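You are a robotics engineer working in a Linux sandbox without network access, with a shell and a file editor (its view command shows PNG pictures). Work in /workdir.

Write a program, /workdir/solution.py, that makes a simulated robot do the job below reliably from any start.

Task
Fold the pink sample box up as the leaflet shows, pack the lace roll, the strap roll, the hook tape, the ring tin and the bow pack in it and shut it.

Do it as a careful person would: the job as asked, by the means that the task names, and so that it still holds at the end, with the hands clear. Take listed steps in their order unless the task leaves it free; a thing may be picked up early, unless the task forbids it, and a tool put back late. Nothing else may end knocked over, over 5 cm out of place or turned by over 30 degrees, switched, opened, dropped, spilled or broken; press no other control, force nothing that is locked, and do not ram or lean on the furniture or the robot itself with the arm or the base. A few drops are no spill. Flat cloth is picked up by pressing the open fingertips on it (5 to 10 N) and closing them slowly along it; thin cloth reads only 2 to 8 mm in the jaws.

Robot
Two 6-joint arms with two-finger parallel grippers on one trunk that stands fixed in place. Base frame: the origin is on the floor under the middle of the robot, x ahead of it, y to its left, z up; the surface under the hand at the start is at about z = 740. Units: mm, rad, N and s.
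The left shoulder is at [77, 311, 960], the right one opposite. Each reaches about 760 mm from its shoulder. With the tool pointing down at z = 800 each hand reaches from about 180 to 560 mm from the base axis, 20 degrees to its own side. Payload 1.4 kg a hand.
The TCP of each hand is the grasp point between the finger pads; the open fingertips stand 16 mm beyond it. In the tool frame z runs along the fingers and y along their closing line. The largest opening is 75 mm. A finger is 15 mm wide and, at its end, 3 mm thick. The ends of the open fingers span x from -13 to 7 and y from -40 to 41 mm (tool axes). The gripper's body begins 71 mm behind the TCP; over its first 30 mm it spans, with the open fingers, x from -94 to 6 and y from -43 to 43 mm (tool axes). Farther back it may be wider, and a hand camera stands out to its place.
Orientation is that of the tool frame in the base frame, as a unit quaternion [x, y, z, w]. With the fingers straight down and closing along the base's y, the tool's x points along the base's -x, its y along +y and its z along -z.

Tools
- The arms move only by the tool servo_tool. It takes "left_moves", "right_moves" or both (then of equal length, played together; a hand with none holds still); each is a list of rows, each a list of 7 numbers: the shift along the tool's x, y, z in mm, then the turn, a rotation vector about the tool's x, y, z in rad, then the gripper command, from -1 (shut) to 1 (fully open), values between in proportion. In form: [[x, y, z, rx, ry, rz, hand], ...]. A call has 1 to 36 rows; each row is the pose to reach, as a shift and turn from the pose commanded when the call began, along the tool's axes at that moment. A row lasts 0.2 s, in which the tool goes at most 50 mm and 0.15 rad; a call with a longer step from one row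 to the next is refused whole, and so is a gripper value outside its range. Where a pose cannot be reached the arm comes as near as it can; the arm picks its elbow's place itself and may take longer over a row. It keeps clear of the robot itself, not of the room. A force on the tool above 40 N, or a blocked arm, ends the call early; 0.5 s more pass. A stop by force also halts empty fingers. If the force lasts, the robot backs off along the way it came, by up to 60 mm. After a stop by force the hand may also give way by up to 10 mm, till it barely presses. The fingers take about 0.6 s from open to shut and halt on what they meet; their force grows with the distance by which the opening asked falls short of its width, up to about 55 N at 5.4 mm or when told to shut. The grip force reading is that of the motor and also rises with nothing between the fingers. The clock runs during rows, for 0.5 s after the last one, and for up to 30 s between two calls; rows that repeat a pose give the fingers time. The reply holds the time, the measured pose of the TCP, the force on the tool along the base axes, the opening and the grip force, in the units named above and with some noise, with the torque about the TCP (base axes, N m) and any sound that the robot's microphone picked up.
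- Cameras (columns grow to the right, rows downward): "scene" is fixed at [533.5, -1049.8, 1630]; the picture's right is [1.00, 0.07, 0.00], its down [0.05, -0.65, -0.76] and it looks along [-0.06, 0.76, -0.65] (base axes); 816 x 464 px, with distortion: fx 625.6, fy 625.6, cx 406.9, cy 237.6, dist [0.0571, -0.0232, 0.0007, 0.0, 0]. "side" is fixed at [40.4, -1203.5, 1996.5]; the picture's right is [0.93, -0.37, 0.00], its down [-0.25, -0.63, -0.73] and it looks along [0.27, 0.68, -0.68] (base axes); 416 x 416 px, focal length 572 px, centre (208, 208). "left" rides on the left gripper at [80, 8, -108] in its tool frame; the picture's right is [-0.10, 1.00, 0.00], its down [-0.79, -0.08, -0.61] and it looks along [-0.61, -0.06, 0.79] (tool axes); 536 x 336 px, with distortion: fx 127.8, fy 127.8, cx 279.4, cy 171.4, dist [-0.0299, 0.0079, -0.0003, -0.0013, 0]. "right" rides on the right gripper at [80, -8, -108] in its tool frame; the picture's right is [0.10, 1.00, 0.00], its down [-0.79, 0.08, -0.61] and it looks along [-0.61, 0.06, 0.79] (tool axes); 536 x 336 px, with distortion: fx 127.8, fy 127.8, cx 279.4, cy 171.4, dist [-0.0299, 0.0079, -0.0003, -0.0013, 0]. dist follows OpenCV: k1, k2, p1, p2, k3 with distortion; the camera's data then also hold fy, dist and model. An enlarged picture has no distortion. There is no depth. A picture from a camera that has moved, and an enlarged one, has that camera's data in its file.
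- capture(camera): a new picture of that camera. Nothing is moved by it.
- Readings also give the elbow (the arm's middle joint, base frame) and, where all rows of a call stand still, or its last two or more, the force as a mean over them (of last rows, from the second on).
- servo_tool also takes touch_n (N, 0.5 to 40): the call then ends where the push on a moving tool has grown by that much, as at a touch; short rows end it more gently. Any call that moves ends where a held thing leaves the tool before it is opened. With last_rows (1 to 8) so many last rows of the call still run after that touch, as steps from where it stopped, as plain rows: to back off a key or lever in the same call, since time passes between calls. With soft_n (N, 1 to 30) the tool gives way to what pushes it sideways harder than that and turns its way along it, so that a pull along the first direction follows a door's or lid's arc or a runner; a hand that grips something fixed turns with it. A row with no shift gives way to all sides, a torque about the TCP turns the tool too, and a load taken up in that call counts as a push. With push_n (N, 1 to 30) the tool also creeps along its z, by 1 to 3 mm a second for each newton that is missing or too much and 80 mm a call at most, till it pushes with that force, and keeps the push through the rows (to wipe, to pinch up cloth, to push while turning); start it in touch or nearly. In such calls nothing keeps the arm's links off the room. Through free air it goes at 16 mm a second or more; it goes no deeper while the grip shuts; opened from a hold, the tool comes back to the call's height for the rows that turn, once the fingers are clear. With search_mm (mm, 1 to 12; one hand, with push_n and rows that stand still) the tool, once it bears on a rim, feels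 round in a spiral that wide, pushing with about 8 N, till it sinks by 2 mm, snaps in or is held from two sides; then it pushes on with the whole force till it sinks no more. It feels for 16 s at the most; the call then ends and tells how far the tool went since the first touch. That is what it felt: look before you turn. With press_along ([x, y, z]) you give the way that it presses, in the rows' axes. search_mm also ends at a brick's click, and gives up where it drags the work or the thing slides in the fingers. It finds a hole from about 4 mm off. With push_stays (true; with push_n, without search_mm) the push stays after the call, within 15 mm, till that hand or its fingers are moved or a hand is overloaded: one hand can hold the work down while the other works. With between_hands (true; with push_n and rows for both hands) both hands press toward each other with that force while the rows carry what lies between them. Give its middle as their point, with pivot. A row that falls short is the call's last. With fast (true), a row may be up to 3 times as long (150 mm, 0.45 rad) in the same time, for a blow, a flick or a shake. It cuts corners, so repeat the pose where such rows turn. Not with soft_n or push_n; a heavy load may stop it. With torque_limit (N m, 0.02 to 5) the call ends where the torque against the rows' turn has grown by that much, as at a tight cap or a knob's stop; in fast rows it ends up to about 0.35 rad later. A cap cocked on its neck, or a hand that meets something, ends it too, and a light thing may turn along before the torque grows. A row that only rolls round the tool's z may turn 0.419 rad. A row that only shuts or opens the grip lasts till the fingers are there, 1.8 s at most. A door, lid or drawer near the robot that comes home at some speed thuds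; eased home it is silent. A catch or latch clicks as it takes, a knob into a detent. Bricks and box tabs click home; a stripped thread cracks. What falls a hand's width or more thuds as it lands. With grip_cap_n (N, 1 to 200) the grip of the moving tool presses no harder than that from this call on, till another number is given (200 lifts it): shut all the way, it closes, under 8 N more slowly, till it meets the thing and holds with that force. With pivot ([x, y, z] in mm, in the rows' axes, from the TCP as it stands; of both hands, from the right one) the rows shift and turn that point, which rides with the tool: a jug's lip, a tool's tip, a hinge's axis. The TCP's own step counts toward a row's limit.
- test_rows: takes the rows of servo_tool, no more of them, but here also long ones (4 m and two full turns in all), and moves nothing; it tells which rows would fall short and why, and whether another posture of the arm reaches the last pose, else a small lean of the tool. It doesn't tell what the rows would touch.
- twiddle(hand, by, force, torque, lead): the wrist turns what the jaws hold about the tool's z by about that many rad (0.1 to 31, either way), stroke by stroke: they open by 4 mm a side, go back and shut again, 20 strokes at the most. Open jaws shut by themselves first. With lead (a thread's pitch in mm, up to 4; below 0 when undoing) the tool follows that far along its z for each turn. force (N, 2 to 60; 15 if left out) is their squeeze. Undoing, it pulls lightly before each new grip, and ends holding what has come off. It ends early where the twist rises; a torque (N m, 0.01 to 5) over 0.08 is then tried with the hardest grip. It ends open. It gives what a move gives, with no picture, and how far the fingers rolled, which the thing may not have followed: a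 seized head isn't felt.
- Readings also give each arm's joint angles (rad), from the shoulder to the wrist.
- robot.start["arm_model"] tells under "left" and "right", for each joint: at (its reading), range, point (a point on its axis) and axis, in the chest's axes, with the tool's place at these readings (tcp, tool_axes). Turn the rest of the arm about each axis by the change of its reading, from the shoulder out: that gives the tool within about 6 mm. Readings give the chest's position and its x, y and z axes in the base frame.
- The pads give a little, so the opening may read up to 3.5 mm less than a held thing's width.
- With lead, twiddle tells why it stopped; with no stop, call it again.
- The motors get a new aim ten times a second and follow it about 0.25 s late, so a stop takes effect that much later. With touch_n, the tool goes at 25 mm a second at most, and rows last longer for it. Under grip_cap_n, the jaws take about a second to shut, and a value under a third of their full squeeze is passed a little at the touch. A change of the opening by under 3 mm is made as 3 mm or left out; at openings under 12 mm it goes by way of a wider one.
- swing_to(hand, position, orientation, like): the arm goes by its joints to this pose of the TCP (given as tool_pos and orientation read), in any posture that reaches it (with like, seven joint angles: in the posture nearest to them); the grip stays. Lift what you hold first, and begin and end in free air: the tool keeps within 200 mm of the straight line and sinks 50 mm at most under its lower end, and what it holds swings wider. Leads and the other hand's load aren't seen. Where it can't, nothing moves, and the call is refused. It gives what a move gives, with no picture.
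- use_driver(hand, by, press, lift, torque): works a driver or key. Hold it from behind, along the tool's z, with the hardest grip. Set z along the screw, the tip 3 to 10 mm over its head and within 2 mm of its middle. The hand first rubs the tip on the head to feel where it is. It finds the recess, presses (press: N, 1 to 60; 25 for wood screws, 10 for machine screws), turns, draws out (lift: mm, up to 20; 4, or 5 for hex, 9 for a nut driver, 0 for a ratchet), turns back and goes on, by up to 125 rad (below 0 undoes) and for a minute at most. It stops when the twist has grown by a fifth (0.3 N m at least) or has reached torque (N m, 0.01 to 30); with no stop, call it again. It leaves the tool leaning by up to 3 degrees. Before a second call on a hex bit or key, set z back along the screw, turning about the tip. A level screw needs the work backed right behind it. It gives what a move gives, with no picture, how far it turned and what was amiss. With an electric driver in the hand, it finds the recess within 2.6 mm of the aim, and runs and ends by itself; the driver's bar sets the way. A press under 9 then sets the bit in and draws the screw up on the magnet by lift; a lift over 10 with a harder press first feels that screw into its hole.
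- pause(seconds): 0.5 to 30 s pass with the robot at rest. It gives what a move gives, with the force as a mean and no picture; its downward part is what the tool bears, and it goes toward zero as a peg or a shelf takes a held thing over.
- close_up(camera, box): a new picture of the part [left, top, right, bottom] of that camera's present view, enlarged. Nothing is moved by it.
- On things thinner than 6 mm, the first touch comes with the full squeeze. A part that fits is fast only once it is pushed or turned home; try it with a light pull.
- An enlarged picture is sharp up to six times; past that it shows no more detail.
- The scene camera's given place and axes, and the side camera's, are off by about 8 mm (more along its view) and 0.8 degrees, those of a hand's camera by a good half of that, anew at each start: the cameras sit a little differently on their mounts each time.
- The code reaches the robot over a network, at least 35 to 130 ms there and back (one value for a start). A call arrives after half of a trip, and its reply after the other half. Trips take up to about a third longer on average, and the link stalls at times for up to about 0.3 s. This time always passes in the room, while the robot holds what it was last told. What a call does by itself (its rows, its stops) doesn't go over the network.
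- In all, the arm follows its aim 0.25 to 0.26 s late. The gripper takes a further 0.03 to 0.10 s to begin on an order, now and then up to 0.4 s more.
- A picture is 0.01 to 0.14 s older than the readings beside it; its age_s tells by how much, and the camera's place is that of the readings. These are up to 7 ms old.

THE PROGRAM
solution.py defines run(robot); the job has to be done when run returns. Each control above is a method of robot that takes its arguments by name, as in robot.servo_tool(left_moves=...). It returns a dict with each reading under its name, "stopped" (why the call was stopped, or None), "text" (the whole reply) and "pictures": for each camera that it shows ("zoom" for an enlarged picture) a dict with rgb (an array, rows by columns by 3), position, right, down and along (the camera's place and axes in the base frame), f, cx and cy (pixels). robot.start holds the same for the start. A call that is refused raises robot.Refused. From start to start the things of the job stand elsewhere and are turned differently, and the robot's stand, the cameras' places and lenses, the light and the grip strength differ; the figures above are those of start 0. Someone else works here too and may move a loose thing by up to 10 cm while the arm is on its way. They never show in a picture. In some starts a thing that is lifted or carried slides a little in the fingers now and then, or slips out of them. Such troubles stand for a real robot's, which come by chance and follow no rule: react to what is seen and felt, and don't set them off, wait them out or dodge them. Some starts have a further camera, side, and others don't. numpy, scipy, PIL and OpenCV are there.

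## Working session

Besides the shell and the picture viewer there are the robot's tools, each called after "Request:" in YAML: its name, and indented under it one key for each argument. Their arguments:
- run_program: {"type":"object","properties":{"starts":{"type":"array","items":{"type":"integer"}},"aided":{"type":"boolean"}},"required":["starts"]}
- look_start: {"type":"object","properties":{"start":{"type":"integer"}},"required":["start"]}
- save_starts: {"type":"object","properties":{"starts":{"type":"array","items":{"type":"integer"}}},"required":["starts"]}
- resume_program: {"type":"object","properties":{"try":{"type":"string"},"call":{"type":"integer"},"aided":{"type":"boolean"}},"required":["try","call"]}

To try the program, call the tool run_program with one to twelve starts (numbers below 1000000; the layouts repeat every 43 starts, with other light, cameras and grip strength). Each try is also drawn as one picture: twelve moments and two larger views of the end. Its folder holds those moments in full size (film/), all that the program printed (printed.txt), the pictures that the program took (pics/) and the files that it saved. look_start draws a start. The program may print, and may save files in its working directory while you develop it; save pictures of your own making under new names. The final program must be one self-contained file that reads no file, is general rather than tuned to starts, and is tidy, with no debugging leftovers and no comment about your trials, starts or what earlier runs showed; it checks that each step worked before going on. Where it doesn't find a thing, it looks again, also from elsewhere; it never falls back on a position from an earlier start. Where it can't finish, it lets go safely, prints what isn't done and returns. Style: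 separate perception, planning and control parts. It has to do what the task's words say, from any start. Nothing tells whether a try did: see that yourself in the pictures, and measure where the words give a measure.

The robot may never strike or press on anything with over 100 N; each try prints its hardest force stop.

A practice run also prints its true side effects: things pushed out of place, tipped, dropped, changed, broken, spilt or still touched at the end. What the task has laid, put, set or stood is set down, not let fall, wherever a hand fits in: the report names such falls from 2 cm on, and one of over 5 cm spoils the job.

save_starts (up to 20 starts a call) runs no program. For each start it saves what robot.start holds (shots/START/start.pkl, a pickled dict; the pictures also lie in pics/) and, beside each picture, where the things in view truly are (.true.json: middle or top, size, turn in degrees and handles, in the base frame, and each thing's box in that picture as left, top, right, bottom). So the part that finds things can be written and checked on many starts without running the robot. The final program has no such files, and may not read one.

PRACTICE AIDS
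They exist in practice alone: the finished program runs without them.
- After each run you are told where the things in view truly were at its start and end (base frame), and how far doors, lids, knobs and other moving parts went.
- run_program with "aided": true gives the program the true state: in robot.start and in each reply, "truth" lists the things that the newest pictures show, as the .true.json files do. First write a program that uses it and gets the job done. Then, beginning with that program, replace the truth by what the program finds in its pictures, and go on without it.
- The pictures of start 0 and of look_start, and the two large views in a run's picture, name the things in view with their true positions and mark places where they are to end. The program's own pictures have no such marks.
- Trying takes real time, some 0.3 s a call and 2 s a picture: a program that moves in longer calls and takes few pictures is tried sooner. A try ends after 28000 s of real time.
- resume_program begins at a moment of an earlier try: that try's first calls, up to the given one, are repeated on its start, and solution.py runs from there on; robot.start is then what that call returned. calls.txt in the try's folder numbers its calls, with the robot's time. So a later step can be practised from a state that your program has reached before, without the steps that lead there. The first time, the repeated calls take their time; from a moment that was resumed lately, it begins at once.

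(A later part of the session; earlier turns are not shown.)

```bash
cd /workdir; cat n/f_skills.py
```

```text
# ---------------------------------------------------------------------------
# Control: the skills, each a planned move carried out under the eyes
# ---------------------------------------------------------------------------

def displacement(first, second):
    """How far the box's corners lie apart at two places."""
    return length(Carton(first).corners("base") - Carton(second).corners("base")).max()


class Skills:
    def __init__(self, rig, eyes, planner):
        self.rig, self.eyes, self.planner, self.room = rig, eyes, planner, eyes.room
        self.squeeze = 15           # on a flat panel's edge: enough to lift it, too little to make the standing finger skid
        self.flap_is_in = False

    @property
    def carton(self):
        return self.eyes.carton or Carton(level(430, 60, self.room.height, 0))

    # -- getting about and looking --

    def rise(self, arm, height=85):
        self.rig.shift(arm, 12 * Z, step=18)
        self.rig.move({arm: [Aim(arm.pose_at(self.planner.raised(arm, arm.aim.tool, height)))]})

    def travel(self, arm, aim, load=None):
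        """Up and across, to over an aim. An empty hand takes the aim's opening first."""
        rig = self.rig
        way, cost = self.planner.route(arm, aim, self.carton, load)
        if cost > 3 * UNFIT:
            raise Trouble("no clear way for the %s arm" % arm.side)
        arm.bias[:] = 0
        if np.abs(way[0] - arm.q).max() > 0.03:
            rig.move({arm: [Aim(arm.pose_at(way[0]))]}, hold=2 * arm.adrift)
        if load is None:
            rig.anchor(arm)
            across = [Aim(None, aim.width)] * 2 + [Aim(arm.pose_at(q)) for q in way[1:]]
            rig.move({arm: across}, step=38, swing=True, hold=1, grip_cap_n=200)
        else:
            rig.move({arm: [Aim(arm.pose_at(q)) for q in way[1:]]}, step=28, swing=True, hold=1)

    def go(self, arm, tool):
        if length(arm.aim.tool[:3, 3] - tool[:3, 3]) > 20 or length(rotvec(arm.aim.tool[:3, :3].T @ tool[:3, :3])) > 0.1:
            self.travel(arm, Aim(tool, 75))
            if length(arm.aim.tool[:3, 3] - tool[:3, 3]) > 20:
                self.rig.move({arm: [Aim(tool)]}, hold=1)

    def park(self, arm):
        self.go(arm, parking(arm))

    def look(self, arm, drift=3):
        """Bring the belief about the box up to date, from where the hand is."""
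        eyes = self.eyes
        if not (eyes.track(eyes.shoot(arm, edge_points(self.carton)), drift) or eyes.track(eyes.shoot(arm), 3 * drift)):
            raise Trouble("the box is not as expected")
        return self.carton

    def inspect(self, arm, names, elsewhere=False):
        """Go where some panels and the rest of the box show well, and measure the folds afresh."""
        self.park(self.rig.other(arm))
        self.go(arm, self.planner.inspection_pose(self.eyes.cameras[arm], self.carton, names, elsewhere))
        self.eyes.doubt_folds()
        return self.look(arm, 6)

    def approach(self, arm, aim_for, tolerance=1.5):
        """Go over a pose that is tied to the box, make sure that the box is still there, and go down to it."""
        before = self.carton
        self.travel(arm, aim_for(before))
        carton = self.look(arm)
        if displacement(before.place, carton.place) > 22:
            raise Trouble("the box has been moved")
        aim = aim_for(carton)
        self.rig.move({arm: [Aim(shifted(aim.tool, Z * (arm.aim.tool[2, 3] - aim.tool[2, 3]) * 0.9), aim.width), aim]}, step=25, hold=1)
        self.rig.settle(arm, tolerance)
        return carton

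    def hold_down(self, hold):
        self.park(self.rig.other(hold.arm))
        carton = self.approach(hold.arm, lambda carton: hold.aim(carton, 8), 2)
        self.rig.move({hold.arm: [hold.aim(carton), hold.aim(carton, 0, True)]}, step=10, hold=1)
        return carton

    def let_go(self):
        """Take both hands off the card."""
        for action in (self.rig.unload, lambda arm: self.rig.grip(arm, min(75, arm.width + 22), hold=2), self.rise):
            for arm in self.rig.arms:
                with contextlib.suppress(Trouble):
                    action(arm)

    # -- folding with one hand --

    def lift_off(self, grip, stand, tilt):
        """Open the jaws over a standing finger, then take the hand up."""
        rig, arm = self.rig, grip.arm
        rig.move({arm: [stand(tilt, 75, ask=75)] * 3}, step=8)
        rig.move({arm: [stand(tilt, 75, 0), stand(tilt - 4, 75, 0, height=8), stand(0, 75, 0, height=32)]}, step=22, turn=0.1, hold=1)
        rig.anchor(arm)

    def stroke(self, grip, dip, squeeze, peak):
        """Pinch a panel's edge, tilt the hand about the standing finger and let the jaws close, up to this fold at most.

        Gives "skidded" if the standing finger gave way, "reached" if the fold got to the peak, else None.
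        """
        rig, arm, carton, press = self.rig, grip.arm, self.carton, grip.press
        rest, outcome = grip.rest(carton), None
        inset, tilt = grip.inset(rest), grip.TILT
        least, squeeze = grip.limits(rest, peak, squeeze)

        def stand(tilt, width, press=press, ask=None, height=0):
            return grip.stand(carton, tilt, inset, height, width, press, ask)

        rig.move({arm: [stand(-dip, 75, 0, 75, 6 + dip)]}, step=15, hold=1)
        rig.settle(arm)
        rig.move({arm: [stand(-dip, 75, 0), stand(-dip, 75)]}, step=10, hold=1)
        with contextlib.suppress(Slip):
            rig.move({arm: [stand(-dip, grip.span(rest, 0), ask=least - 1.5)]}, hold=4, grip_cap_n=squeeze)
            slack = arm.width - grip.span(rest, 0)
            if slack < -12 and rest < 25:
                tilt, outcome = 0, "skidded"
            else:
                rig.move({arm: [stand(t, max(least, grip.span(rest, t) + slack)) for t in np.linspace(0, tilt, 9)]}, step=12, turn=0.08)
                if rest > 14:
                    rig.move({arm: [stand(tilt, arm.width)]}, step=8, hold=5)
                outcome = "reached" if arm.width < least + 2 else None
        self.lift_off(grip, stand, tilt)
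        self.eyes.expect([{grip.name: rest + more} for more in (22, 0, 36, 50)], 8)
        self.look(arm, 6)
        return outcome

    def raise_panel(self, grip, enough, peak):
        """Bend a panel up from the table, stroke by stroke, until it stays at this angle."""
        arm, misses, dip = grip.arm, 0, 3
        self.park(self.rig.other(arm))
        start = self.approach(arm, lambda carton: grip.stand(carton, 0, grip.inset(grip.rest(carton)), 30, 75, ask=75), 3)
        while grip.rest(self.carton) < enough and misses < 3 and displacement(start.place, self.carton.place) < 30:
            before = grip.rest(self.carton)
            outcome = self.stroke(grip, dip if before < 8 else 2, self.squeeze, peak)
            gain = grip.rest(self.carton) - before
            if outcome == "skidded":
                dip, self.squeeze = 7 - dip, max(11, self.squeeze - 1.5)
            elif gain < 10 and before < 30:
                self.squeeze = min(19, self.squeeze + 1.5)
                if gain < 4 and before < 8:
                    grip.strain()
            elif outcome == "reached" and peak_for(grip.rest(self.carton)) > peak - 35:
                peak += np.clip((enough + 3 - grip.rest(self.carton)) / 0.66, 0, 12)
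            misses += gain < 4
        self.rise(arm)
        self.inspect(arm, [grip.name])

    def overfold(self, grip, peak, wanted):
        """Press a standing panel over to a peak, from which it should spring back to the wanted angle."""
        rig, arm, tilt = self.rig, grip.arm, grip.TILT
        self.park(rig.other(arm))
        carton = self.approach(arm, lambda carton: grip.stand(carton, 10, grip.inset(grip.rest(carton)), 45, 75, ask=75), 3)
        inset = grip.inset(grip.rest(carton))

        def stand(tilt, width, press=grip.press, ask=None, height=0):
            return grip.stand(carton, tilt, inset, height, width, press, width if ask is None else ask)

        flush, tilts = grip.opening(inset, 90 + tilt), np.linspace(10, tilt, 7)
        rig.move({arm: [stand(10, 75, 0, height=6)]}, step=15, hold=1)
        rig.settle(arm)
        rig.move({arm: [stand(10, 75, 0), stand(10, 75)]}, step=10, hold=1)
        self.eyes.expect([{grip.name: wanted - 1}, {grip.name: 72}, {}], 8)
        with contextlib.suppress(Slip):
            rig.move({arm: list(map(stand, tilts, np.linspace(70, flush, 7)))}, step=8, turn=0.06, grip_cap_n=30)
            widths = np.linspace(flush, grip.opening(inset, peak), 4)[1:]
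            rig.move({arm: [stand(tilt, width, ask=width - 2) for width in np.repeat(widths, 2)]}, step=8, hold=16)
        rig.move({arm: list(map(stand, tilts[::-1], np.linspace(32, 75, 7)))}, step=8, turn=0.08)
        self.lift_off(grip, stand, 10)
        self.rise(arm)

    def crease(self, grip, wanted):
        """Press a standing panel over, each time farther, until it springs back to this angle."""
        peak, start = peak_for(wanted) + grip.lag, self.carton
        for _ in range(3):
            self.overfold(grip, min(peak, grip.utmost), wanted)
            done = any(grip.rest(self.inspect(grip.arm, [grip.name], again)) > wanted - 2 for again in (False, True))
            if done or peak >= grip.utmost or displacement(start.place, self.carton.place) > 18:
                break
            peak += np.clip((wanted - grip.rest(self.carton)) / 0.66, 3, 8)

    def clasp(self, arm, aim, squeeze):
        """Go down over a standing panel and take it between the fingers."""
        self.rig.move({arm: [aim]}, step=15, hold=1)
        self.rig.grip(arm, 0, hold=3, grip_cap_n=squeeze)
        if not 1 < arm.width < 16:
            raise Trouble("the fingers have missed the card")

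    def bend_back(self, clasp):
        """Take some of the set out of a fold."""
        rig, arm, name = self.rig, clasp.arm, clasp.grip.name
        self.park(rig.other(arm))
        carton = self.approach(arm, lambda carton: clasp.aim(carton, 45, 30))
        rest, far = carton.folds[name], clasp.ends[-1].folds[name]
        self.clasp(arm, clasp.aim(carton), 20)
        self.eyes.expect([{name: rest - less} for less in (10, 0, 22)], 8)
        rig.move({arm: [clasp.aim(carton.folded({name: angle})) for angle in np.linspace(rest, far, 6)]}, step=10, hold=3)
        rig.move({arm: [clasp.aim(carton.folded({name: far + 25}))]}, step=10)
        rig.grip(arm, 25, hold=2)
        rig.shift(arm, -40 * arm.aim.tool[:3, 2], step=20)
        self.rise(arm)
        self.inspect(arm, [name])

    # -- moving the box --

    def draw(self, clasp):
        """Draw the box along by a standing wall."""
        rig, arm = self.rig, clasp.arm
        self.park(rig.other(arm))
        carton = self.approach(arm, lambda carton: clasp.aim(carton, 45, 32))
        self.clasp(arm, clasp.aim(carton), 20)
        sweep = self.planner.sweep(carton, clasp.ends[-1].place)
        rig.move({arm: [clasp.aim(state) for state in sweep]}, step=12, turn=0.06, hold=2)
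        self.eyes.believe(sweep[-1])
        rig.grip(arm, 28, hold=2)
        self.rise(arm)
        self.look(arm, 9)

    def drag(self, hold):
        """Drag the flat blank along under the fingertips."""
        arm, carton = hold.arm, self.hold_down(hold)
        aim = hold.aim(carton.placed(hold.places[-1]), 0, True)
        aim.force = aim.force + 0.35 * hold.press * unit(hold.places[-1][:3, 3] - carton.place[:3, 3] + 1e-6)
        self.rig.move({arm: [aim]}, step=10, hold=2)
        self.rig.move({arm: [Aim(arm.true(), force=-Z * hold.press)]}, step=15, hold=1)
        self.eyes.believe(carton.placed(shifted(carton.place, (arm.true() - hold.aim(carton).tool)[:3, 3] * [1, 1, 0])))
        self.rise(arm)
        self.look(arm, 12)

    # -- folding with two hands --

    def fold_ear(self, roll, hold):
        rig, arm, side = self.rig, roll.arm, PANELS[roll.name].parent
        self.hold_down(hold)
        carton = self.approach(arm, lambda carton: roll.entry(carton, 45))
        rig.move({arm: [roll.entry(carton)]}, step=15)
        self.clasp(arm, roll.aim(carton, roll.first), 20)
        self.eyes.expect([{roll.name: angle, side: carton.folds[side]} for angle in (85, 65, 45)] + [{}], [8, 3])
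        rig.move({arm: [roll.aim(carton, angle) for angle in np.linspace(roll.first, roll.last, 8)]}, step=10, hold=15)
        rig.move({arm: [roll.aim(carton, angle) for angle in (135, 115, 100, 90)]}, step=12)
        rig.grip(arm, 20, hold=2)
        self.rise(arm)
        self.rise(hold.arm)
        self.inspect(arm, [roll.name])

    def stand_front(self, roll, hold):
        """Stand the front wall up by its strip and catch it between the fingers."""
        rig, arm = self.rig, roll.arm
        self.hold_down(hold)
        carton = self.approach(arm, lambda carton: shifted_aim(roll.aim(carton, roll.from_rest(carton)[0]), 8 * Z), 0.8)
        self.eyes.expect([dict(zip(roll.PANELS, angles))
                          for angles in ((86, 84, 10, 95, 95), (86, 70, 5, 95, 95), *roll.FALLEN)] + [{}], [6, 8, 4, 5, 5])
        steps = roll.from_rest(carton)
        rig.move({arm: [roll.aim(carton, step) for step in steps]}, step=6, grip_cap_n=20)
        catch = roll.NARROW if steps[-1] in roll.CARRY else roll.CATCH
        for first, last, rows in zip(steps[-1:] + catch, catch, (7, 3, 3)):
            rig.knead(arm, [roll.aim(carton, step) for step in np.linspace(first, last, rows + 1)[1:]], step=8)
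        self.rise(hold.arm)
        self.park(hold.arm)
        if self.look(arm).folds["front wall"] < 65:
            raise Trouble("the wall has got away")
        return carton

    def roll_front(self, roll, hold):
        """Stand the front wall up and roll its strip over the ears, till the fingers have the double wall between them."""
        rig, arm = self.rig, roll.arm
        carton = self.stand_front(roll, hold)
        self.eyes.expect([dict(zip(roll.PANELS + ("left side", "right side"), angles))
                          for angles in ((90, 84, 96, 90, 90, 89, 89), *roll.FALLEN[3:6])], 4)
        for step in roll.ROLL:
            rig.knead(arm, [roll.aim(carton, step)], step=8)
        if arm.tip()[2] > self.room.height + 28:
            raise Trouble("the strip has caught on an ear")
        for squeeze in (25, 40):
            if arm.width > 14:
                rig.knead(arm, [roll.aim(carton, (12, 10, 0, 15, 0, 1), 0)], step=8, hold=4, grip_cap_n=squeeze)
        return carton

    def straddle_front(self, roll):
        """Go down over a front wall that stands by itself."""
        self.park(self.rig.other(roll.arm))
        carton = self.approach(roll.arm, lambda carton: roll.aim(carton, (19, 60, 0, 30, 0, 0)), 1)
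        self.rig.move({roll.arm: [roll.aim(carton, (19, 12, 0, 30, 0, 0))]}, step=12, hold=1)
        return carton

    def seat_tabs(self, roll, carton, squeeze):
        """Pinch the double wall, which brings the tabs over their slots, and stroke it downward."""
        rig, arm = self.rig, roll.arm
        if arm.width > 10.5:
            rig.knead(arm, [roll.aim(carton, (8, 10, 0, 9, 0, 1), 0)], step=8, hold=6, grip_cap_n=45)
        if not 5 < arm.width < 12:
            raise Trouble("the inner wall has not gone home")
        rig.knead(arm, [Aim(None, 14)] * 2 + [roll.aim(carton, (10, 21, 0, 14, 0, 0))], step=8, hold=1)
        rig.knead(arm, [roll.aim(carton, (8, 21, 0, 10, 0, 0), 0)], step=8, hold=5, grip_cap_n=squeeze)
        rig.knead(arm, [roll.aim(carton, (8, height, 0, 10, 0, down), 0) for height, down in ((19, 7), (6, 14))], step=5, hold=4)
        with contextlib.suppress(Slip):
            rig.unload(arm)

    def press_top(self, roll, carton):
        """Press on the front wall's top."""
        rig, arm = self.rig, roll.arm
        rig.move({arm: [roll.aim(carton, (3, 58, 0, 0, 0, 0))]}, step=15, hold=3, grip_cap_n=10)
        rig.settle(arm)
        rig.move({arm: [roll.aim(carton, (3, 48, 0, 0, 0, press)) for press in (0, 22)]}, step=8, hold=3)
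        rig.move({arm: [roll.aim(carton, (3, height, 0, 0, 0, 0)) for height in (48, 62)]}, step=15)

    def lock_front(self, roll, hold=None):
        """Make the double front wall and seat its tabs in the base; they click as they go home."""
        rig, arm, seated = self.rig, roll.arm, self.rig.clicks + 1
        carton = self.roll_front(roll, hold) if hold else self.straddle_front(roll)
        for squeeze in (14, 11, 16, 10, 12, 18, 10, 13, 11, 15):
            if rig.clicks < seated:
                self.seat_tabs(roll, carton, squeeze)
        rig.knead(arm, [Aim(None, 28)], hold=2)
        rig.move({arm: [roll.aim(carton, (17, 75, 0, 28, 0, 0))]}, step=20, hold=1)
        rig.anchor(arm)
        carton = self.look(arm, 6)
        if carton.folds["front wall"] > 80:
            self.press_top(roll, carton)
        self.rise(arm)
        self.inspect(arm, roll.PANELS)

    def crease_lid(self, lift, hold):
        """Lift the lid by a wing, so far that it stays off the table."""
        rig, arm = self.rig, lift.arm
        self.hold_down(hold)
        carton = self.approach(arm, lambda carton: shifted_aim(lift.aim(carton, 0, 30), 45 * Z))
        self.clasp(arm, lift.aim(carton, 0), 10)
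        self.eyes.expect([{"back wall": angle, "lid": angle / 6} for angle in (15, 6, 24, 0)], [5, 3])
        rig.move({arm: [lift.aim(carton, angle) for angle in np.linspace(0, lift.TOP, 7)]}, step=18, hold=8)
        rig.move({arm: [lift.aim(carton, angle) for angle in np.linspace(lift.TOP, 18, 5)]}, step=22)
        rig.grip(arm, 25, hold=2)
        rig.shift(arm, -35 * arm.aim.tool[:3, 2], step=20)
        self.rise(hold.arm)
        self.look(arm, 6)

    def lift_lid(self, push):
        """Push the lid up from where it rests, through the move's steps."""
        arm, steps = push.arm, push.from_rest(self.carton)
        carton = self.approach(arm, lambda carton: shifted_aim(push.aim(carton, steps[0]), 38 * carton.place[:3, 1]), 3)
        self.rig.move({arm: [push.aim(carton, step) for step in steps]}, step=14, hold=2)
        return carton

    def stand_lid(self, push, hold):
        """Push the back wall upright and let it sink back to where it rests."""
        rig, arm = self.rig, push.arm
        self.hold_down(hold)
        carton = self.lift_lid(push)
        self.eyes.expect(LidPush.RESTS, [6, 8])
        rig.wait(5)
        rig.move({arm: [push.aim(carton, step) for step in push.RAISE[:2:-1]]}, step=20)
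        rig.shift(arm, 40 * carton.place[:3, 1], step=20)
        self.rise(hold.arm)
        self.inspect(hold.arm, ["back wall"])

    def lower_lid(self, push, tuck):
        """One hand brings the lid over while the other chocks the box and then goes over the lid's corner."""
        rig, arm, chock = self.rig, push.arm, Chock(tuck.grip, push.grip.along)
        self.hold_down(chock)
        carton = self.lift_lid(push)
        self.eyes.expect([{"back wall": 90, "lid": lid} for lid in (62, 72, 82, 42)] + LidPush.RESTS[1::4], [2, 4])
        for step in push.SHUT:
            if sum(step[:2]) > carton.folds["back wall"] + carton.folds["lid"]:
                rig.move({arm: [push.aim(carton, step)]}, step=6, hold=1)
                rig.settle(arm, 3.5)
        rig.move({arm: [push.aim(carton, push.BEAR)]}, step=6, hold=1)
        rig.move({chock.arm: [chock.aim(carton), chock.aim(carton, 6)]}, step=10)
        rig.move({chock.arm: [chock.aim(carton, 24), chock.aim(carton, 115), tuck.on_lid(carton, 46, -10, 70)]}, step=18, hold=2)
        seen = self.look(chock.arm, 6)
        self.eyes.expect([{"back wall": 90, "lid": lid, "lid flap": flap} for lid, flap in ((90, 90), (82, 90), (76, 66))] + LidPush.RESTS,
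                         [4, 5, 6])
        if seen.folds["back wall"] + seen.folds["lid"] < 140 or displacement(carton.place, seen.place) > 35:
            raise Trouble("the lid has not come over")
        return seen

    def back_up(self, chock, carton):
        """Take a hand off the lid and chock the box from behind with it."""
        rig, arm = self.rig, chock.arm
        rig.unload(arm)
        off = shifted_aim(arm.aim, 14 * Z + 3 * carton.place[:3, 1])
        rig.move({arm: [off] + [chock.aim(carton, height) for height in (48, 22, 8)]}, step=12, hold=2)
        rig.settle(arm, 2)
        rig.move({arm: [chock.aim(carton), chock.aim(carton, 0, True)]}, step=8, hold=1)

    def lead_flap(self, tuck, carton, tilt, width):
        """Bend the flap in between the fingers and take the lid down. True if it has gone home, which it cannot with the flap outside."""
        rig, arm = self.rig, tuck.arm
        rig.move({arm: [tuck.on_lid(carton, 67, tilt, 70, 1.2)]}, step=10, hold=1)
        rig.knead(arm, [tuck.on_lid(carton, 67, tilt, opening, 1.2) for opening in np.linspace(70, width, 6)], hold=1)
        for step in tuck.LEAD:
            rig.knead(arm, [tuck.corner(carton, step)], step=5, turn=0.05, hold=2)
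            rig.settle(arm, 2)
        steps = [(step[0], *tuck.pinch(carton, *step[:3]), step[3])] + tuck.PRESS
        for first, last in zip(steps, steps[1:]):
            if arm.tip()[2] > self.room.height + WALL + 2:
                rig.knead(arm, [tuck.on_lid(carton, *step) for step in np.linspace(first, last, 5)[1:]], step=6, turn=0.06, hold=2)
            arm.bias /= 2
        return arm.tip()[2] < self.room.height + WALL + 6

    def shut_lid(self, push, tuck):
        """Take the lid over by its corner, lead the flap down behind the front wall and press the lid home."""
        rig, arm, chock, self.flap_is_in = self.rig, tuck.arm, Chock(push.grip, tuck.grip.along), False
        flap, carton = self.carton.folds["lid flap"], self.lower_lid(push, tuck)
        tilt, width = tuck.pinch(carton, 67, np.clip(flap, 55, 70), 28)
        rig.move({arm: [tuck.on_lid(carton, 54, tilt, 70), tuck.on_lid(carton, 66, tilt, 70, 1.2)]}, step=10, hold=2)
        self.back_up(chock, carton)
        if not any(self.lead_flap(tuck, carton, tilt, width) for _ in range(3)):
            raise Trouble("the flap does not go in")
        rig.move({chock.arm: [chock.aim(carton, height) for height in (0, 24)]}, step=15)
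        for hand in (chock.arm, arm):
            self.rise(hand, 210)
        self.flap_is_in = True
        rig.wait(3)
        self.inspect(arm, ["back wall"])

    # -- picking and placing --

    def refind(self, arm, thing, reach):
        """From over a thing: where it lies now. In the box it shows less well."""
        score, place = self.eyes.spot(self.eyes.shoot(arm, thing.corners()), thing, reach)
        if score < (0.27 if lies_inside(self.carton, thing) else 0.42):
            raise Trouble("the %s is not where it should be" % thing.name)
        thing.place, thing.seen = place, True

    def transfer(self, pick, put):
        """Pick a thing up and set it down elsewhere; a place in the box goes along with the box."""
        rig, arm, thing = self.rig, pick.arm, pick.thing
        self.park(rig.other(arm))
        self.travel(arm, pick.aim(ask=pick.width))
        rig.move({arm: [pick.aim(60)]}, hold=1)
        self.refind(arm, thing, 12)
        rig.move({arm: [pick.aim(32, place=thing.place)]}, step=20, hold=1)
        rig.settle(arm, 1.2)
        rig.move({arm: [pick.aim(place=thing.place)]}, step=12, hold=1)
        rig.grip(arm, 0, hold=4, grip_cap_n=14)
        if abs(arm.width - pick.span + 1) > 5:
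            raise Trouble("the fingers have missed the " + thing.name)
        held, origin, target = inverse(arm.aim.tool) @ thing.place, thing.place, put.place
        try:
            self.travel(arm, put.aim(), thing)
            thing.place, before = arm.aim.tool @ held, self.carton.place
            if lies_inside(self.carton, thing):
                target = self.look(arm).place @ inverse(before) @ target
                if displacement(before, self.carton.place) > 22:
                    raise Trouble("the box has been moved")
        except Trouble:
            if arm.width > pick.span - 8:
                thing.place = arm.aim.tool @ held
                self.travel(arm, pick.aim(place=origin), thing)
                self.set_down(pick, origin)
            raise
        self.set_down(put, target)

    def set_down(self, grasp, place):
        rig, arm, thing = self.rig, grasp.arm, grasp.thing
        height = arm.aim.tool[2, 3] - grasp.aim(place=place).tool[2, 3]
        rig.move({arm: [grasp.aim(height, place=place), grasp.aim(min(height, 34), place=place)]}, step=18, hold=1)
        rig.settle(arm, 1.5)
        rig.move({arm: [grasp.aim(-1, place=place)]}, step=10, hold=2)
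        if arm.width < grasp.span - 8:
            raise Trouble("the %s has slipped" % thing.name)
        rig.grip(arm, grasp.span + 9, hold=3)
        rig.move({arm: [grasp.aim(30, place=place), grasp.aim(70, place=place)]}, step=16, hold=1)
        rig.grip(arm, 75, hold=2)
        thing.place = place
        self.refind(arm, thing, 15)
```

```bash
cd /workdir; cat n/g_job.py
```

```text
# ---------------------------------------------------------------------------
# The job
# ---------------------------------------------------------------------------

SIDES = "left", "right"


class Step:
    """A part of the folding: what it needs of the hands, what they do, and the folds that it should leave."""

    TRIES = 6

    def __init__(self, what, need, act, result, lack, slack=0, bearable=2.3, on_table=False, mishaps=()):
        self.what, self.need, self.act, self.result = what, need, act, result
        self.outcomes = [result, *mishaps]
        self.lack, self.slack = lack, slack         # by how many degrees it is not done; how many will do at a pinch
        self.bearable, self.on_table = bearable, on_table
        self.tries, self.passed = 0, False

    def is_due(self, carton):
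        """The more often it has been tried, the less is asked; once it has passed, it is due only if it has come well undone."""
        if self.passed:
            return self.lack(carton) > self.slack + 2 + 3 * (self.tries >= self.TRIES)
        return self.lack(carton) > self.slack * min(1, self.tries / 3) + 3 * (self.tries >= self.TRIES)


def short_of(angle, *names):
    return lambda carton: angle - sum(carton.folds[name] for name in names)


class Job:
    def __init__(self, robot):
        self.rig = Rig(robot)
        self.arms, self.eyes = self.rig.arms, Eyes(self.rig)
        self.room = self.eyes.room
        self.planner = Planner(self.room, self.arms)
        self.skills = Skills(self.rig, self.eyes, self.planner)
        self.doing = "finding the blank and the things"

    @property
    def carton(self):
        return self.eyes.carton

    # -- looking around --

    def overviews(self):
        """Ever longer lists of scans, by both hands and from more and more lookouts."""
        scans = []
        for arm in self.arms:
            self.skills.park(arm)
        for tools in zip(*map(lookouts, self.arms)):
            for arm, tool in zip(self.arms, tools):
                self.skills.go(arm, tool)
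                scans.append(self.eyes.scan(arm))
            yield scans

    def survey(self):
        """Find the blank and the room, calibrate both arms on the blank, and find the things."""
        eyes, skills = self.eyes, self.skills
        for scans in self.overviews():
            for scan in scans[-2:]:
                eyes.sight_blank(scan[0].balance())
            views = [view for scan in scans for view in scan[1:]]
            if len(scans) > 2 and self.carton and eyes.find_room(views):
                break
        else:
            raise Trouble("the blank, the table or the leaflet is not in sight")
        for arm in self.arms:
            skills.park(self.rig.other(arm))
            seen = 0
            for tool in self.planner.sighting_poses(eyes.cameras[arm], self.carton, 11):
                skills.go(arm, tool)
                seen += eyes.sight_blank(eyes.shoot(arm, edge_points(self.carton)))
            if seen < 6:
                raise Trouble("the %s hand's camera does not make out the blank" % arm.side)
        eyes.find_room(views)
        if not eyes.find_things(views):
            self.take_stock()
        for thing in self.room.things:
            if thing.place is None:
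                raise Trouble("the %s is not in sight" % thing.name)

    def take_stock(self):
        """Find the box and the loose things anew. A thing that stays hidden is taken to be where it was seen last."""
        eyes, box_found = self.eyes, False
        for thing in self.room.loose_things:
            thing.seen = False
        for scans in self.overviews():
            box_found = any([eyes.track(scan[0], 9) for scan in scans[-2:]]) or box_found
            views = [view for scan in scans for view in scan[1:]]
            if (eyes.find_things(views, 125) or len(scans) > 4 and eyes.find_things(views)) and box_found:
                return
        if not box_found:
            raise Trouble("the box is not in sight")

    def recover(self, outcomes=()):
        """Let go, and find out how things stand; the folds may be as in one of some outcomes."""
        if any(outcomes):
            self.eyes.expect(self.eyes.outcomes + outcomes, 6)
        for last in (False, False, True):
            self.skills.let_go()
            for arm in self.arms * any(outcomes):
                with contextlib.suppress(Trouble):
                    self.skills.inspect(arm, [name for outcome in outcomes for name in outcome], last)
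            try:
                return self.take_stock()
            except Trouble:
                if last:
                    raise

    # -- making room --

    def put_aside(self, thing, sweep):
        for _ in range(3):
            cost, pick, put = self.planner.grasps(self.carton, thing, free_spots(self.planner, thing, sweep, 80), Grasp.SKEWS)
            if cost >= UNFIT:
                break
            try:
                return self.skills.transfer(pick, put)
            except Trouble:
                self.recover()
        raise Trouble("the %s cannot be put aside" % thing.name)

    def standing_walls(self):
        return [name for name in ("left side", "right side", "front wall") if self.carton.folds[name] > 60]

    def move_box(self, place):
        """Draw the box to a place, in as many goes as the arms' reach asks for."""
        for _ in range(4):
            if displacement(self.carton.place, place) < 14:
                return
            plans = []
            for share in (1, 0.6, 0.3):
                sweep = self.planner.sweep(self.carton, between(self.carton.place, place, share))[::3]
                need = Clasp.need(self.arms, self.standing_walls(), sweep) if self.standing_walls() else \
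                    Need(self.carton, Hold.options(self.arms, [(0, y) for y in (0, 50, 100)], 12, places=[sweep[-1].place]))
                cost, move, _ = self.planner.meet(need)
                plans.append((cost + 3 * (1 - share), move))
            cost, move = min(plans, key=lambda plan: plan[0])
            if cost >= UNFIT:
                raise Trouble("the box cannot be moved")
            (self.skills.draw if self.standing_walls() else self.skills.drag)(move)

    def arrange(self, steps):
        """The move and the helper for the first of these steps, after moving the box and the things if need be."""
        step, planner = steps[0], self.planner
        fussy, unrest = 0.5 * min(step.tries - 1, 2), 2 * (step.tries in (3, 5))
        needs = [step.need(self.carton)]
        cost, move, helper = planner.meet(needs[0])
        if cost > step.bearable - fussy - unrest or planner.overhang(self.carton.place, step.on_table) > 0:
            carton = self.carton
            for done, later in zip(steps, steps[1:]):
                carton = carton.folded(done.result)
                if later.lack(carton) > 0:
                    needs.append(later.need(carton))
            place, things = planner.best_place(self.carton, needs, step.on_table, bool(self.standing_walls()), unrest)
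            if place is not None:
                for thing in things:
                    self.put_aside(thing, planner.sweep(self.carton, place))
                self.move_box(place)
                cost, move, helper = planner.meet(step.need(self.carton))
        if cost >= UNFIT:
            raise Trouble("the hands cannot get at it")
        return [move] if helper is None else [move, helper]

    # -- folding --

    def next_step(self, steps):
        """The first step that is due. That an earlier one has come undone has to be seen twice."""
        for step in steps:
            if step.passed and step.result and step.is_due(self.carton):
                for arm in self.arms:
                    self.eyes.expect([{}, step.result], 4)
                    with contextlib.suppress(Trouble):
                        self.skills.inspect(arm, list(step.result), True)
            step.passed = not step.is_due(self.carton)
            if not step.passed:
                return step

    def perform(self, steps):
        """Do steps in their order, each until it is seen to be done."""
        for step in iter(lambda: self.next_step(steps), None):
            self.doing, self.planner.whim = step.what, 0.6 * bool(step.tries)
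            if step.tries >= step.TRIES:
                raise Trouble("it does not stay as it should")
            step.tries += 1
            try:
                step.act(*self.arrange(steps[steps.index(step):]))
            except Trouble as trouble:
                print("%s: %s; trying again" % (step.what, trouble))
                self.recover(step.outcomes)
        self.planner.whim = 0

    def easiest_first(self, chains):
        """Chains of steps whose order is free, joined into one."""
        return sum(sorted(chains, key=lambda chain: self.planner.meet(chain[0].need(self.carton))[0]), [])

    def raising(self, name, enough, peak, result):
        panels = Straddle(None, name, 1, 0, 0).panels
        return Step("bending up the " + name, lambda carton: Straddle.need(self.arms, carton, name),
                    lambda grip: self.skills.raise_panel(grip, enough, peak),
                    {name: result}, short_of(enough, *panels), 3)

    def standing(self, name, wanted, slack):
        return [self.raising(name, 55, 128, 70),
                Step("creasing the " + name, lambda carton: Overfold.need(self.arms, carton, name),
                     lambda grip: self.skills.crease(grip, wanted), {name: wanted}, short_of(wanted - 2, name), slack)]

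    def ear_step(self, name, wall, enough, slack):
        """Behind a wall that is half up, an ear can neither be measured nor reached."""
        return Step("folding in the " + name, functools.partial(Roll.need, self.arms, name=name), self.skills.fold_ear,
                    {name: 88}, lambda carton: (enough - carton.folds[name]) * (carton.folds[wall] < 35), slack)

    def side_steps(self):
        return self.easiest_first([self.standing(side + " side", 88, 6) for side in SIDES])

    def front_steps(self):
        front = RollOver.PANELS[:3]
        ears = [[self.ear_step(side + " front ear", "front wall", 76, 2)] for side in SIDES] + \
            [[self.ear_step(side + " back ear", "back wall", 84, 6)] for side in SIDES]
        return self.easiest_first(ears) + [
            self.raising("wall top", 20, 100, 25),
            Step("locking the front wall", functools.partial(RollOver.need, self.arms), self.skills.lock_front,
                 dict(zip(front, (90, 84, 96))), lambda carton: max(RollOver.lack(carton), 2.5 * (self.rig.clicks < 2)), 3,
                 bearable=2.8, mishaps=[dict(zip(front, folds)) for folds in RollOver.FALLEN])]

    def wing_steps(self):
        """The wings have to lean inward, so as to pass inside the side walls; the flap is led in later."""
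        flap = "lid flap"
        return [self.raising(flap, 56, peak_for(58), 60),
                Step("easing the lid flap", lambda carton: Clasp.need(self.arms, [flap], [carton, carton.folded({flap: 26})]),
                     self.skills.bend_back, {}, lambda carton: carton.folds[flap] - 67, 8, bearable=4)] + \
            self.easiest_first([self.standing(side + " lid wing", 94, 2) for side in SIDES])

    def lid_steps(self):
        lid = "back wall", "lid"
        return [Step("lifting the lid", functools.partial(WingLift.need, self.arms), self.skills.crease_lid,
                     {"back wall": 15, "lid": 3}, short_of(12, *lid), 3, on_table=True),
                Step("standing the back wall up", functools.partial(LidPush.need, self.arms, shutting=False), self.skills.stand_lid,
                     {"back wall": 45, "lid": 7}, short_of(36, "back wall"), 8, on_table=True, mishaps=LidPush.RESTS),
                Step("shutting the lid", functools.partial(LidPush.need, self.arms, shutting=True), self.skills.shut_lid,
                     {"back wall": 90, "lid": 90}, lambda carton: short_of(175, *lid)(carton) + 90 * (not self.skills.flap_is_in),
                     on_table=True, mishaps=[{"back wall": 90, "lid": 75}] + LidPush.RESTS)]

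    # -- packing --

    def pack(self, thing, bearable):
        """Put a thing into the box, if that costs no more than this; if need be, first where the other hand gets at it."""
        self.doing, planner = "packing the " + thing.name, self.planner
        for attempt in range(5):
            if thing.packed:
                return
            planner.whim = 0.4 * (attempt > 1)
            cost, pick, put = planner.grasps(self.carton, thing, slots(self.carton, thing, self.room.things))
            if cost > bearable:
                cost, pick, put = planner.relay(self.carton, thing, cost)
                if cost > bearable + 1.5:
                    return
            try:
                self.skills.transfer(pick, put)
            except Trouble as trouble:
                print("%s: %s; trying again" % (self.doing, trouble))
                self.recover()
            thing.packed = thing.seen and lies_inside(self.carton, thing) and lies_apart(thing.place, self.room.things)

    def make_way(self):
        """Draw the box aside for one of the things that are left."""
        for thing in self.room.loose_things:
            place = self.planner.place_beside(self.carton, thing)
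            if place is not None:
                try:
                    return self.move_box(place)
                except Trouble:
                    self.recover()

    def pack_all(self):
        for bearable in (2.6, 3.2, 4.5, 4.5, 4.5, 8):
            for thing in sorted(self.room.things, key=lambda thing: thing.is_round):        # a block needs more choice of places
                self.pack(thing, bearable)
            if 4 < bearable < 8:
                self.make_way()
        if self.room.loose_things:
            self.doing = "packing the " + " and the ".join(thing.name for thing in self.room.loose_things)
            raise Trouble("the hands cannot get it into the box")

    def run(self):
        self.survey()
        self.fold_and_pack()

    def fold_and_pack(self):
        steps = []
        for more in (self.side_steps, self.front_steps, self.wing_steps):
            steps += more()
            self.perform(steps)
        lift, stand, shut = self.lid_steps()
        self.perform([lift, stand])
        self.pack_all()
        self.perform([shut])
        for arm in self.arms:
            self.skills.park(arm)


def run(robot):
    job = Job(robot)
    try:
        job.run()
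        print("The box is folded, packed and shut.")
    except (Trouble, robot.Refused) as trouble:
        job.skills.let_go()
        print("Not done: %s and what comes after it (%s)." % (job.doing, trouble))
```

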